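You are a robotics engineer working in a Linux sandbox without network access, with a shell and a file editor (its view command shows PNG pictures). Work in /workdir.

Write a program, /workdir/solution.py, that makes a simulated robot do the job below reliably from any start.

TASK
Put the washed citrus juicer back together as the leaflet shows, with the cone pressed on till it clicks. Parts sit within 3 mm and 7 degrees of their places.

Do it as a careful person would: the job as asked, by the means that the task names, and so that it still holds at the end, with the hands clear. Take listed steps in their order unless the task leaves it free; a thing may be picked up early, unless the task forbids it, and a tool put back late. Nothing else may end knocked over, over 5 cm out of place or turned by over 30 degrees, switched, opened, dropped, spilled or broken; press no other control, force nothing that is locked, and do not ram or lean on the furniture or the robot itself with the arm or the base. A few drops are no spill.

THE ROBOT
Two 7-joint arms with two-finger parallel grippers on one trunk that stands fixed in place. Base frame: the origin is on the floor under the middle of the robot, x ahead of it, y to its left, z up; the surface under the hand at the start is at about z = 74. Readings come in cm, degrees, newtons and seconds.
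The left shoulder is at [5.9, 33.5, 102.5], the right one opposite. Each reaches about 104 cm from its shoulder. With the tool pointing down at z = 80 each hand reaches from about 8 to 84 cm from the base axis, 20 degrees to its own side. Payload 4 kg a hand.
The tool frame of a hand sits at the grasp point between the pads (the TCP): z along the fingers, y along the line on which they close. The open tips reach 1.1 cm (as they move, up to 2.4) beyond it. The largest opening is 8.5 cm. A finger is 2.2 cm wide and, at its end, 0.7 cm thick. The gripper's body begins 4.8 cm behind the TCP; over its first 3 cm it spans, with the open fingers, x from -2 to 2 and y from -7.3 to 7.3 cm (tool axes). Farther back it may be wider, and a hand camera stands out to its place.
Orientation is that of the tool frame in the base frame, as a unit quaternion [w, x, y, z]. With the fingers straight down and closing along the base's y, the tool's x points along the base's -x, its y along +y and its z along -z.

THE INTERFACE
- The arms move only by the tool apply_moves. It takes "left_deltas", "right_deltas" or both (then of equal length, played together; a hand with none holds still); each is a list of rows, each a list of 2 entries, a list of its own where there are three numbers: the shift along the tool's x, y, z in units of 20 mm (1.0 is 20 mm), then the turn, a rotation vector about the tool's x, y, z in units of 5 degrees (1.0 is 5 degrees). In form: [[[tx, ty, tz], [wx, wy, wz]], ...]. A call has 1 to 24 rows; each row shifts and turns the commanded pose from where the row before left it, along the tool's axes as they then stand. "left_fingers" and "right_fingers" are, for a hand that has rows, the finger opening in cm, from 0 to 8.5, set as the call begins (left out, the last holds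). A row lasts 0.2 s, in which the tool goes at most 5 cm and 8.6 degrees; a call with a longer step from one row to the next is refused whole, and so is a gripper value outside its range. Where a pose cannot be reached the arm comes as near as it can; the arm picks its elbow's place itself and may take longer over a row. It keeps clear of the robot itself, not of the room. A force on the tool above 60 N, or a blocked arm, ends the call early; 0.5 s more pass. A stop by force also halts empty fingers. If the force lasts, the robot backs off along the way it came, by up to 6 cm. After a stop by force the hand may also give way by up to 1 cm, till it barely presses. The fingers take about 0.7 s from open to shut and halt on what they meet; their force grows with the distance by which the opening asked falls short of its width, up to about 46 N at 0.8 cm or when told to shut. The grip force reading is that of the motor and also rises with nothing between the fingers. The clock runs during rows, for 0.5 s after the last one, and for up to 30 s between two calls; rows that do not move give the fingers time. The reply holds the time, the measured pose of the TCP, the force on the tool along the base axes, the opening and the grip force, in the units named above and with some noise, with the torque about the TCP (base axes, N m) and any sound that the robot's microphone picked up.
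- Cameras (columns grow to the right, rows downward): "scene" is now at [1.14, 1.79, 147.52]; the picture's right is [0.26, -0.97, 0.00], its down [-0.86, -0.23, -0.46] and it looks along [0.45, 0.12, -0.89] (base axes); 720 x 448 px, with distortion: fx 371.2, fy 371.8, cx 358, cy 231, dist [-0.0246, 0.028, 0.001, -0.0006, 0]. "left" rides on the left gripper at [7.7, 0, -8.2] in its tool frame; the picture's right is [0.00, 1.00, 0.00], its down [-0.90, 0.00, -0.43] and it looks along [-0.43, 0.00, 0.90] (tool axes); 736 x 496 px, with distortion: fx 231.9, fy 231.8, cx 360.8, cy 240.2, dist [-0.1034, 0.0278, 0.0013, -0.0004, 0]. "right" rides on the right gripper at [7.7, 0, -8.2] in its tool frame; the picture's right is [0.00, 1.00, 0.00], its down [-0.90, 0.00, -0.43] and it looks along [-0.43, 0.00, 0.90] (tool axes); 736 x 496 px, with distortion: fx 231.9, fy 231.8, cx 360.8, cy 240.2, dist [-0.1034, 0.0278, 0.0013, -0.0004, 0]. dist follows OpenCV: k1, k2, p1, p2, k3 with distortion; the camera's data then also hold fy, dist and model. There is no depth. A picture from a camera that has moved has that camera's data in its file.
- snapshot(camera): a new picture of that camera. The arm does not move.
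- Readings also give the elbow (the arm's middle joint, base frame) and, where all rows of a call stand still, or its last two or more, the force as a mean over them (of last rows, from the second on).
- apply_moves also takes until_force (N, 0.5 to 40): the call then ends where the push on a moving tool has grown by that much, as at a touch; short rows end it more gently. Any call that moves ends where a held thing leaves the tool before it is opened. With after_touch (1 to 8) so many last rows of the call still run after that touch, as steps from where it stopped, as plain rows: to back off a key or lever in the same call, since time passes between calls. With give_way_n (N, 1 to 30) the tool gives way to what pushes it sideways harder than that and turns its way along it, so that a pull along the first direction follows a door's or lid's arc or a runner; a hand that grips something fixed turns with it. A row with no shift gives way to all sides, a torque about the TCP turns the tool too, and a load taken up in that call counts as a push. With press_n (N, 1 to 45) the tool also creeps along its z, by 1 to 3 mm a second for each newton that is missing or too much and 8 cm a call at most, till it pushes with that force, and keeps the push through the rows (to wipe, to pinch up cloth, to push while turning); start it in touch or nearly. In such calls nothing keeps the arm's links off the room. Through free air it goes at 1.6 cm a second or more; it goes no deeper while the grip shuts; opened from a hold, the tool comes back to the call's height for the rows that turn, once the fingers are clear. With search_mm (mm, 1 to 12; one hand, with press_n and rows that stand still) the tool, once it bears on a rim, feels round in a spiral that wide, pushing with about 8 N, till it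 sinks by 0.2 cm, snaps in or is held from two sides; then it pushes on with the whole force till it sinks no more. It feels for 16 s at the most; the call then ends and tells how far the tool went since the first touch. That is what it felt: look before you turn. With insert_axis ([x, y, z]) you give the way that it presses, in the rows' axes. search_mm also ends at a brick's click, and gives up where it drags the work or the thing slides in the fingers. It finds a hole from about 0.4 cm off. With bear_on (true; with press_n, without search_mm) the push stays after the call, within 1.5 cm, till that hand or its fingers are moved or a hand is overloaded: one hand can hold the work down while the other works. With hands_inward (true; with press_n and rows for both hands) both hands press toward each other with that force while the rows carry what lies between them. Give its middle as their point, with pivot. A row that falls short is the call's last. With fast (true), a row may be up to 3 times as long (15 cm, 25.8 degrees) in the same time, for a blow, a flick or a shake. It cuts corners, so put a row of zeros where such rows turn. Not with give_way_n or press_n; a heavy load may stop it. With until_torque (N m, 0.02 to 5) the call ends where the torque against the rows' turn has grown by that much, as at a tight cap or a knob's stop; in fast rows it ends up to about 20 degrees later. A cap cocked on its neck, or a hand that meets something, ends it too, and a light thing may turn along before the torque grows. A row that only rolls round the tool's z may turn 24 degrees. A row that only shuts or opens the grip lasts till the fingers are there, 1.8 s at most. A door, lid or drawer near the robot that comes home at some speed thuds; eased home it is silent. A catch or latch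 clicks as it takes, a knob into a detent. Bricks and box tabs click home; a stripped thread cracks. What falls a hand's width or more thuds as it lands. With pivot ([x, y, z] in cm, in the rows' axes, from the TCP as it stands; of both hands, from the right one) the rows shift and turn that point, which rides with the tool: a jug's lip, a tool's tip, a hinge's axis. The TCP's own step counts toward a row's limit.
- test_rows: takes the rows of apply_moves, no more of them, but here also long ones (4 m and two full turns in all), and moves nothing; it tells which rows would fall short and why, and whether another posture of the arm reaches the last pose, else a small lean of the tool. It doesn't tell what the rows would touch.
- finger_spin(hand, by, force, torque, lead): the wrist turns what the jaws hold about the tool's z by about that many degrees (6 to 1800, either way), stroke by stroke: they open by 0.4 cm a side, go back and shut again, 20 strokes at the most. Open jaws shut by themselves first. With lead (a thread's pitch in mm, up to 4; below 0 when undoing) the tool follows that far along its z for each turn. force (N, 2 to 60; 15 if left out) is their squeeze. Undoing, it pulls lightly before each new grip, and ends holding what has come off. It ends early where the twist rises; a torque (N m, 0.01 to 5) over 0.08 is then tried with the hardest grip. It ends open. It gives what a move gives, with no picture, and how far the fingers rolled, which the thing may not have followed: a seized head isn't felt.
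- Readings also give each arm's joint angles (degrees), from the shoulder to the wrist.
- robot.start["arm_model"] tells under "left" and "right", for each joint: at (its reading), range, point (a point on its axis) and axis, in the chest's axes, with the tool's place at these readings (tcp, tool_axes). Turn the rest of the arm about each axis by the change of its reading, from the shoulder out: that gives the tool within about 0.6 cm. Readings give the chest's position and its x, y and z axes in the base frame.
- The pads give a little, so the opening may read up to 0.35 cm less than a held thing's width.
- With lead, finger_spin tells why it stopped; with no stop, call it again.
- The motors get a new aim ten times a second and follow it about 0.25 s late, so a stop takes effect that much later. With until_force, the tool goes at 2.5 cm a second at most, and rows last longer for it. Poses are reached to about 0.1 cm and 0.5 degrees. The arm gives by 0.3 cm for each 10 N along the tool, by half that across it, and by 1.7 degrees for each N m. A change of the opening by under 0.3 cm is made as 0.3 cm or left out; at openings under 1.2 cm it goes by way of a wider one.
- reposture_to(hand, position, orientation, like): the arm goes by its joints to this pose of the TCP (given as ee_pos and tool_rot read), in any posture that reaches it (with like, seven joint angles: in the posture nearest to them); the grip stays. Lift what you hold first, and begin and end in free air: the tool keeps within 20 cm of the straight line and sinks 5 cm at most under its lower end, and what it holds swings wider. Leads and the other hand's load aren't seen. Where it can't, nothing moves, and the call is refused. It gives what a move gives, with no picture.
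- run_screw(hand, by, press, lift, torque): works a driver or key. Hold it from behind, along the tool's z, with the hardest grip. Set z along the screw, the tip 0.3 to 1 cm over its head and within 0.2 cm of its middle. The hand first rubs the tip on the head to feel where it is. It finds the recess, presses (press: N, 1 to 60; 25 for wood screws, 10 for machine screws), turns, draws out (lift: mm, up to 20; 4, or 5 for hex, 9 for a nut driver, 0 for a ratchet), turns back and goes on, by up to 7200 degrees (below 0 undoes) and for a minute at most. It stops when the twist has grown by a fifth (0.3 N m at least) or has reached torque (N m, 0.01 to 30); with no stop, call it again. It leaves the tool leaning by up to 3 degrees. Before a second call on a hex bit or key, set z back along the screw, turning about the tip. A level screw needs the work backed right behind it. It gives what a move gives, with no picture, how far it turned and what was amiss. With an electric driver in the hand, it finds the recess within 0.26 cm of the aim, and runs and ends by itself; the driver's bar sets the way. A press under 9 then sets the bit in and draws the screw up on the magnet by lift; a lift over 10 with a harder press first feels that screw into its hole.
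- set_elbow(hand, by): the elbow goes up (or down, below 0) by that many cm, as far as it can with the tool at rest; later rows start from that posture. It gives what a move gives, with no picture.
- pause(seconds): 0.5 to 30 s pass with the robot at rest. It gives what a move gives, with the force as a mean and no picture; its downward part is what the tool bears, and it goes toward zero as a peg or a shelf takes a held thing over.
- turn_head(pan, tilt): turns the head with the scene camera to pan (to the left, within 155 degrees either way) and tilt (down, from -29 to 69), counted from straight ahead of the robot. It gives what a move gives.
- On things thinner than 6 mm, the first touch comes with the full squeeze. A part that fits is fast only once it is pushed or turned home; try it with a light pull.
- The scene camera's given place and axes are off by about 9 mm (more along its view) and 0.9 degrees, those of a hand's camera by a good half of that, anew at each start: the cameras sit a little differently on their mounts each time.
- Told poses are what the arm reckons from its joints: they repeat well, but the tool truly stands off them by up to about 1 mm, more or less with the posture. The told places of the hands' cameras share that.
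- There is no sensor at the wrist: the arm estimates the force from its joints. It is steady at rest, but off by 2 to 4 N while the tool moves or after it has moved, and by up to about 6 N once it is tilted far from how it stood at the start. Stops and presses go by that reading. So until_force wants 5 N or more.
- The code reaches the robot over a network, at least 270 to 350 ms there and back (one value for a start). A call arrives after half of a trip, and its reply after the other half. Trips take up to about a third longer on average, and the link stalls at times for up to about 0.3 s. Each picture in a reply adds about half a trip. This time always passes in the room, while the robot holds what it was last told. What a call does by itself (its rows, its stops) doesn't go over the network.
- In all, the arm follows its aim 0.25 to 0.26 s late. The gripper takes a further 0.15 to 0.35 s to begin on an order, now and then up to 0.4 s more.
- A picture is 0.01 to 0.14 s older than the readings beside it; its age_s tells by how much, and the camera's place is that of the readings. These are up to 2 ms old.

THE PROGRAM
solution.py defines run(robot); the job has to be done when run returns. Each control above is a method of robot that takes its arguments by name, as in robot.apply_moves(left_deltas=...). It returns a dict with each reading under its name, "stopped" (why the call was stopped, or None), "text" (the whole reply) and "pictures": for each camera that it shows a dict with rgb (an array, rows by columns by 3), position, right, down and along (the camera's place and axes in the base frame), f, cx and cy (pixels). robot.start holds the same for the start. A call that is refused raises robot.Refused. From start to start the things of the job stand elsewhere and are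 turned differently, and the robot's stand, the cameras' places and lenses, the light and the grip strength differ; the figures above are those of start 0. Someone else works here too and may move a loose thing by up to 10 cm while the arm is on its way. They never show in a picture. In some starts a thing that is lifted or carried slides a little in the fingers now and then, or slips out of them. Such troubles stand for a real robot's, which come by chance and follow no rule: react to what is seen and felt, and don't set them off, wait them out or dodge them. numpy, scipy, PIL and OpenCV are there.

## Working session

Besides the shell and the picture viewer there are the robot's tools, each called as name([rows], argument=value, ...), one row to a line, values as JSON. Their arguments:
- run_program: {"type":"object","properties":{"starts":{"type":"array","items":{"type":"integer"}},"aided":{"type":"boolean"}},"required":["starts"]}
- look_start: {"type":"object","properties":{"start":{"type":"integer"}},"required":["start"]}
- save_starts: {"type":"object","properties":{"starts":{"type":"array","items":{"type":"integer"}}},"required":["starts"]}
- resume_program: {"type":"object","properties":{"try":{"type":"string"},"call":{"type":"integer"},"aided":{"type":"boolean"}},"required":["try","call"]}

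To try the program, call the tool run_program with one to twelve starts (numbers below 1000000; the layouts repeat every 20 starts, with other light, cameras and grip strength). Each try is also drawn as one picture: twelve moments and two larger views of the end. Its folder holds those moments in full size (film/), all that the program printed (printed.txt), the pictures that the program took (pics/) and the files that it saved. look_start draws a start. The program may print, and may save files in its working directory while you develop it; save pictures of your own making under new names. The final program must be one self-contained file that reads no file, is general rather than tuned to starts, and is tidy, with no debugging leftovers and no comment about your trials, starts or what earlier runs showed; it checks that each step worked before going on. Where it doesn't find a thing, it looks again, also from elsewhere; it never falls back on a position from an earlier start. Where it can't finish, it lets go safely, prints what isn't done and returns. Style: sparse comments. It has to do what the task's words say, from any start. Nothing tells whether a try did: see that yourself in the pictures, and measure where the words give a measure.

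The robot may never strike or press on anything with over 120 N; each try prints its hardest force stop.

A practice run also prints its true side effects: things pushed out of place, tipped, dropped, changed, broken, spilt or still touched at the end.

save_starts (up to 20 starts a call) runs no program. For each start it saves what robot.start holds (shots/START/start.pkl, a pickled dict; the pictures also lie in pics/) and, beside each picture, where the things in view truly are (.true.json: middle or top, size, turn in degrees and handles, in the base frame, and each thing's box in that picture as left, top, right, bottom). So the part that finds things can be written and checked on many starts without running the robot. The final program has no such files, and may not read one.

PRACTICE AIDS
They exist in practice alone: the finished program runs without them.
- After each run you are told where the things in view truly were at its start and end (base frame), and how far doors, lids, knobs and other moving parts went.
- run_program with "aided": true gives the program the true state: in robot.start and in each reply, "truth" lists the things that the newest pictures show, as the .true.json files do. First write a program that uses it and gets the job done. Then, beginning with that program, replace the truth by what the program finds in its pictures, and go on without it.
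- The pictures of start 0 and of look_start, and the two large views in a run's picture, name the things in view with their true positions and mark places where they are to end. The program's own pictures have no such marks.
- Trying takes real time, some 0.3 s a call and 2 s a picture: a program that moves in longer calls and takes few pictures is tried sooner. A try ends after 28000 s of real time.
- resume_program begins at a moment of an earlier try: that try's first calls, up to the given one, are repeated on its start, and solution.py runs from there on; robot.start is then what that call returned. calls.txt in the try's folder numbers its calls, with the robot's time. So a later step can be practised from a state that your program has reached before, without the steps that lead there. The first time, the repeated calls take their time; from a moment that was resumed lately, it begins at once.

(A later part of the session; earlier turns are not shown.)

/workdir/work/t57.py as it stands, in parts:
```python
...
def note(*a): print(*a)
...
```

View /workdir/work/m0.png

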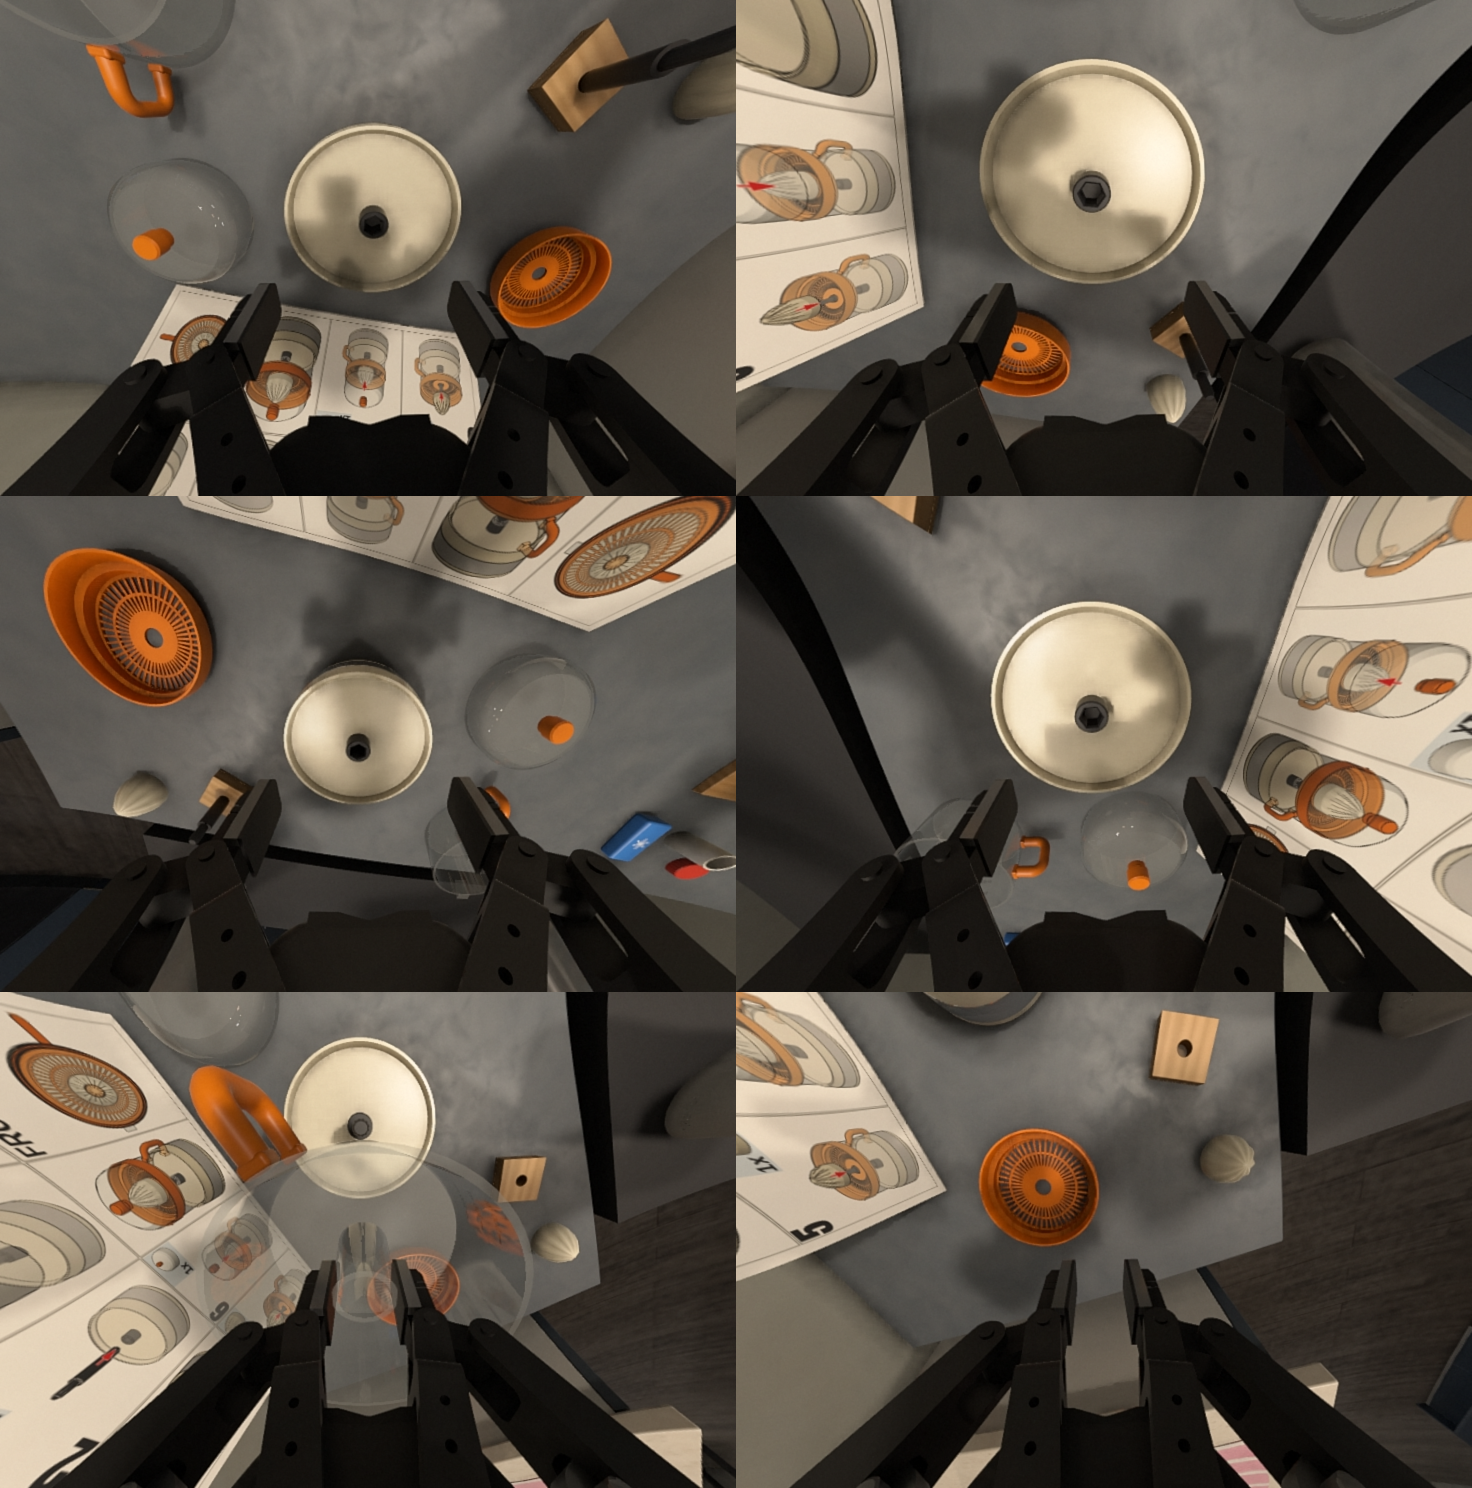

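View /workdir/work/m1.png

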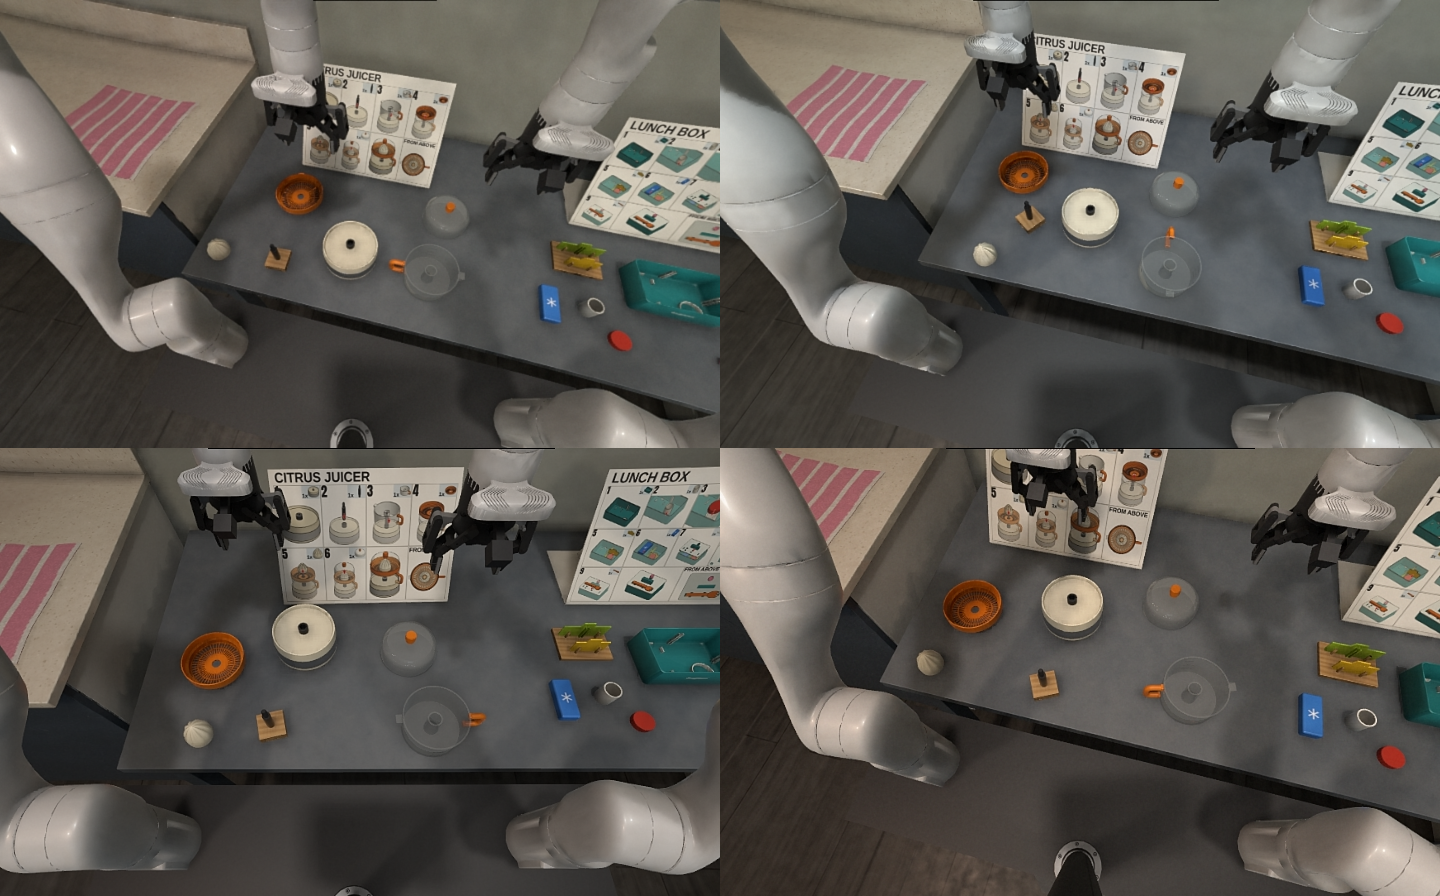

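```bash
cd /workdir; cmp solution.py work/final_c.py && echo same; grep -c "note(\|DEV\|truth" solution.py; grep -n "pause" solution.py; cat runs/047_*/calls.txt runs/048_*/calls.txt | grep -c " pause"
```

```text
same
0
1246:        self.arm.take(self.robot.pause(seconds=2))
14
```

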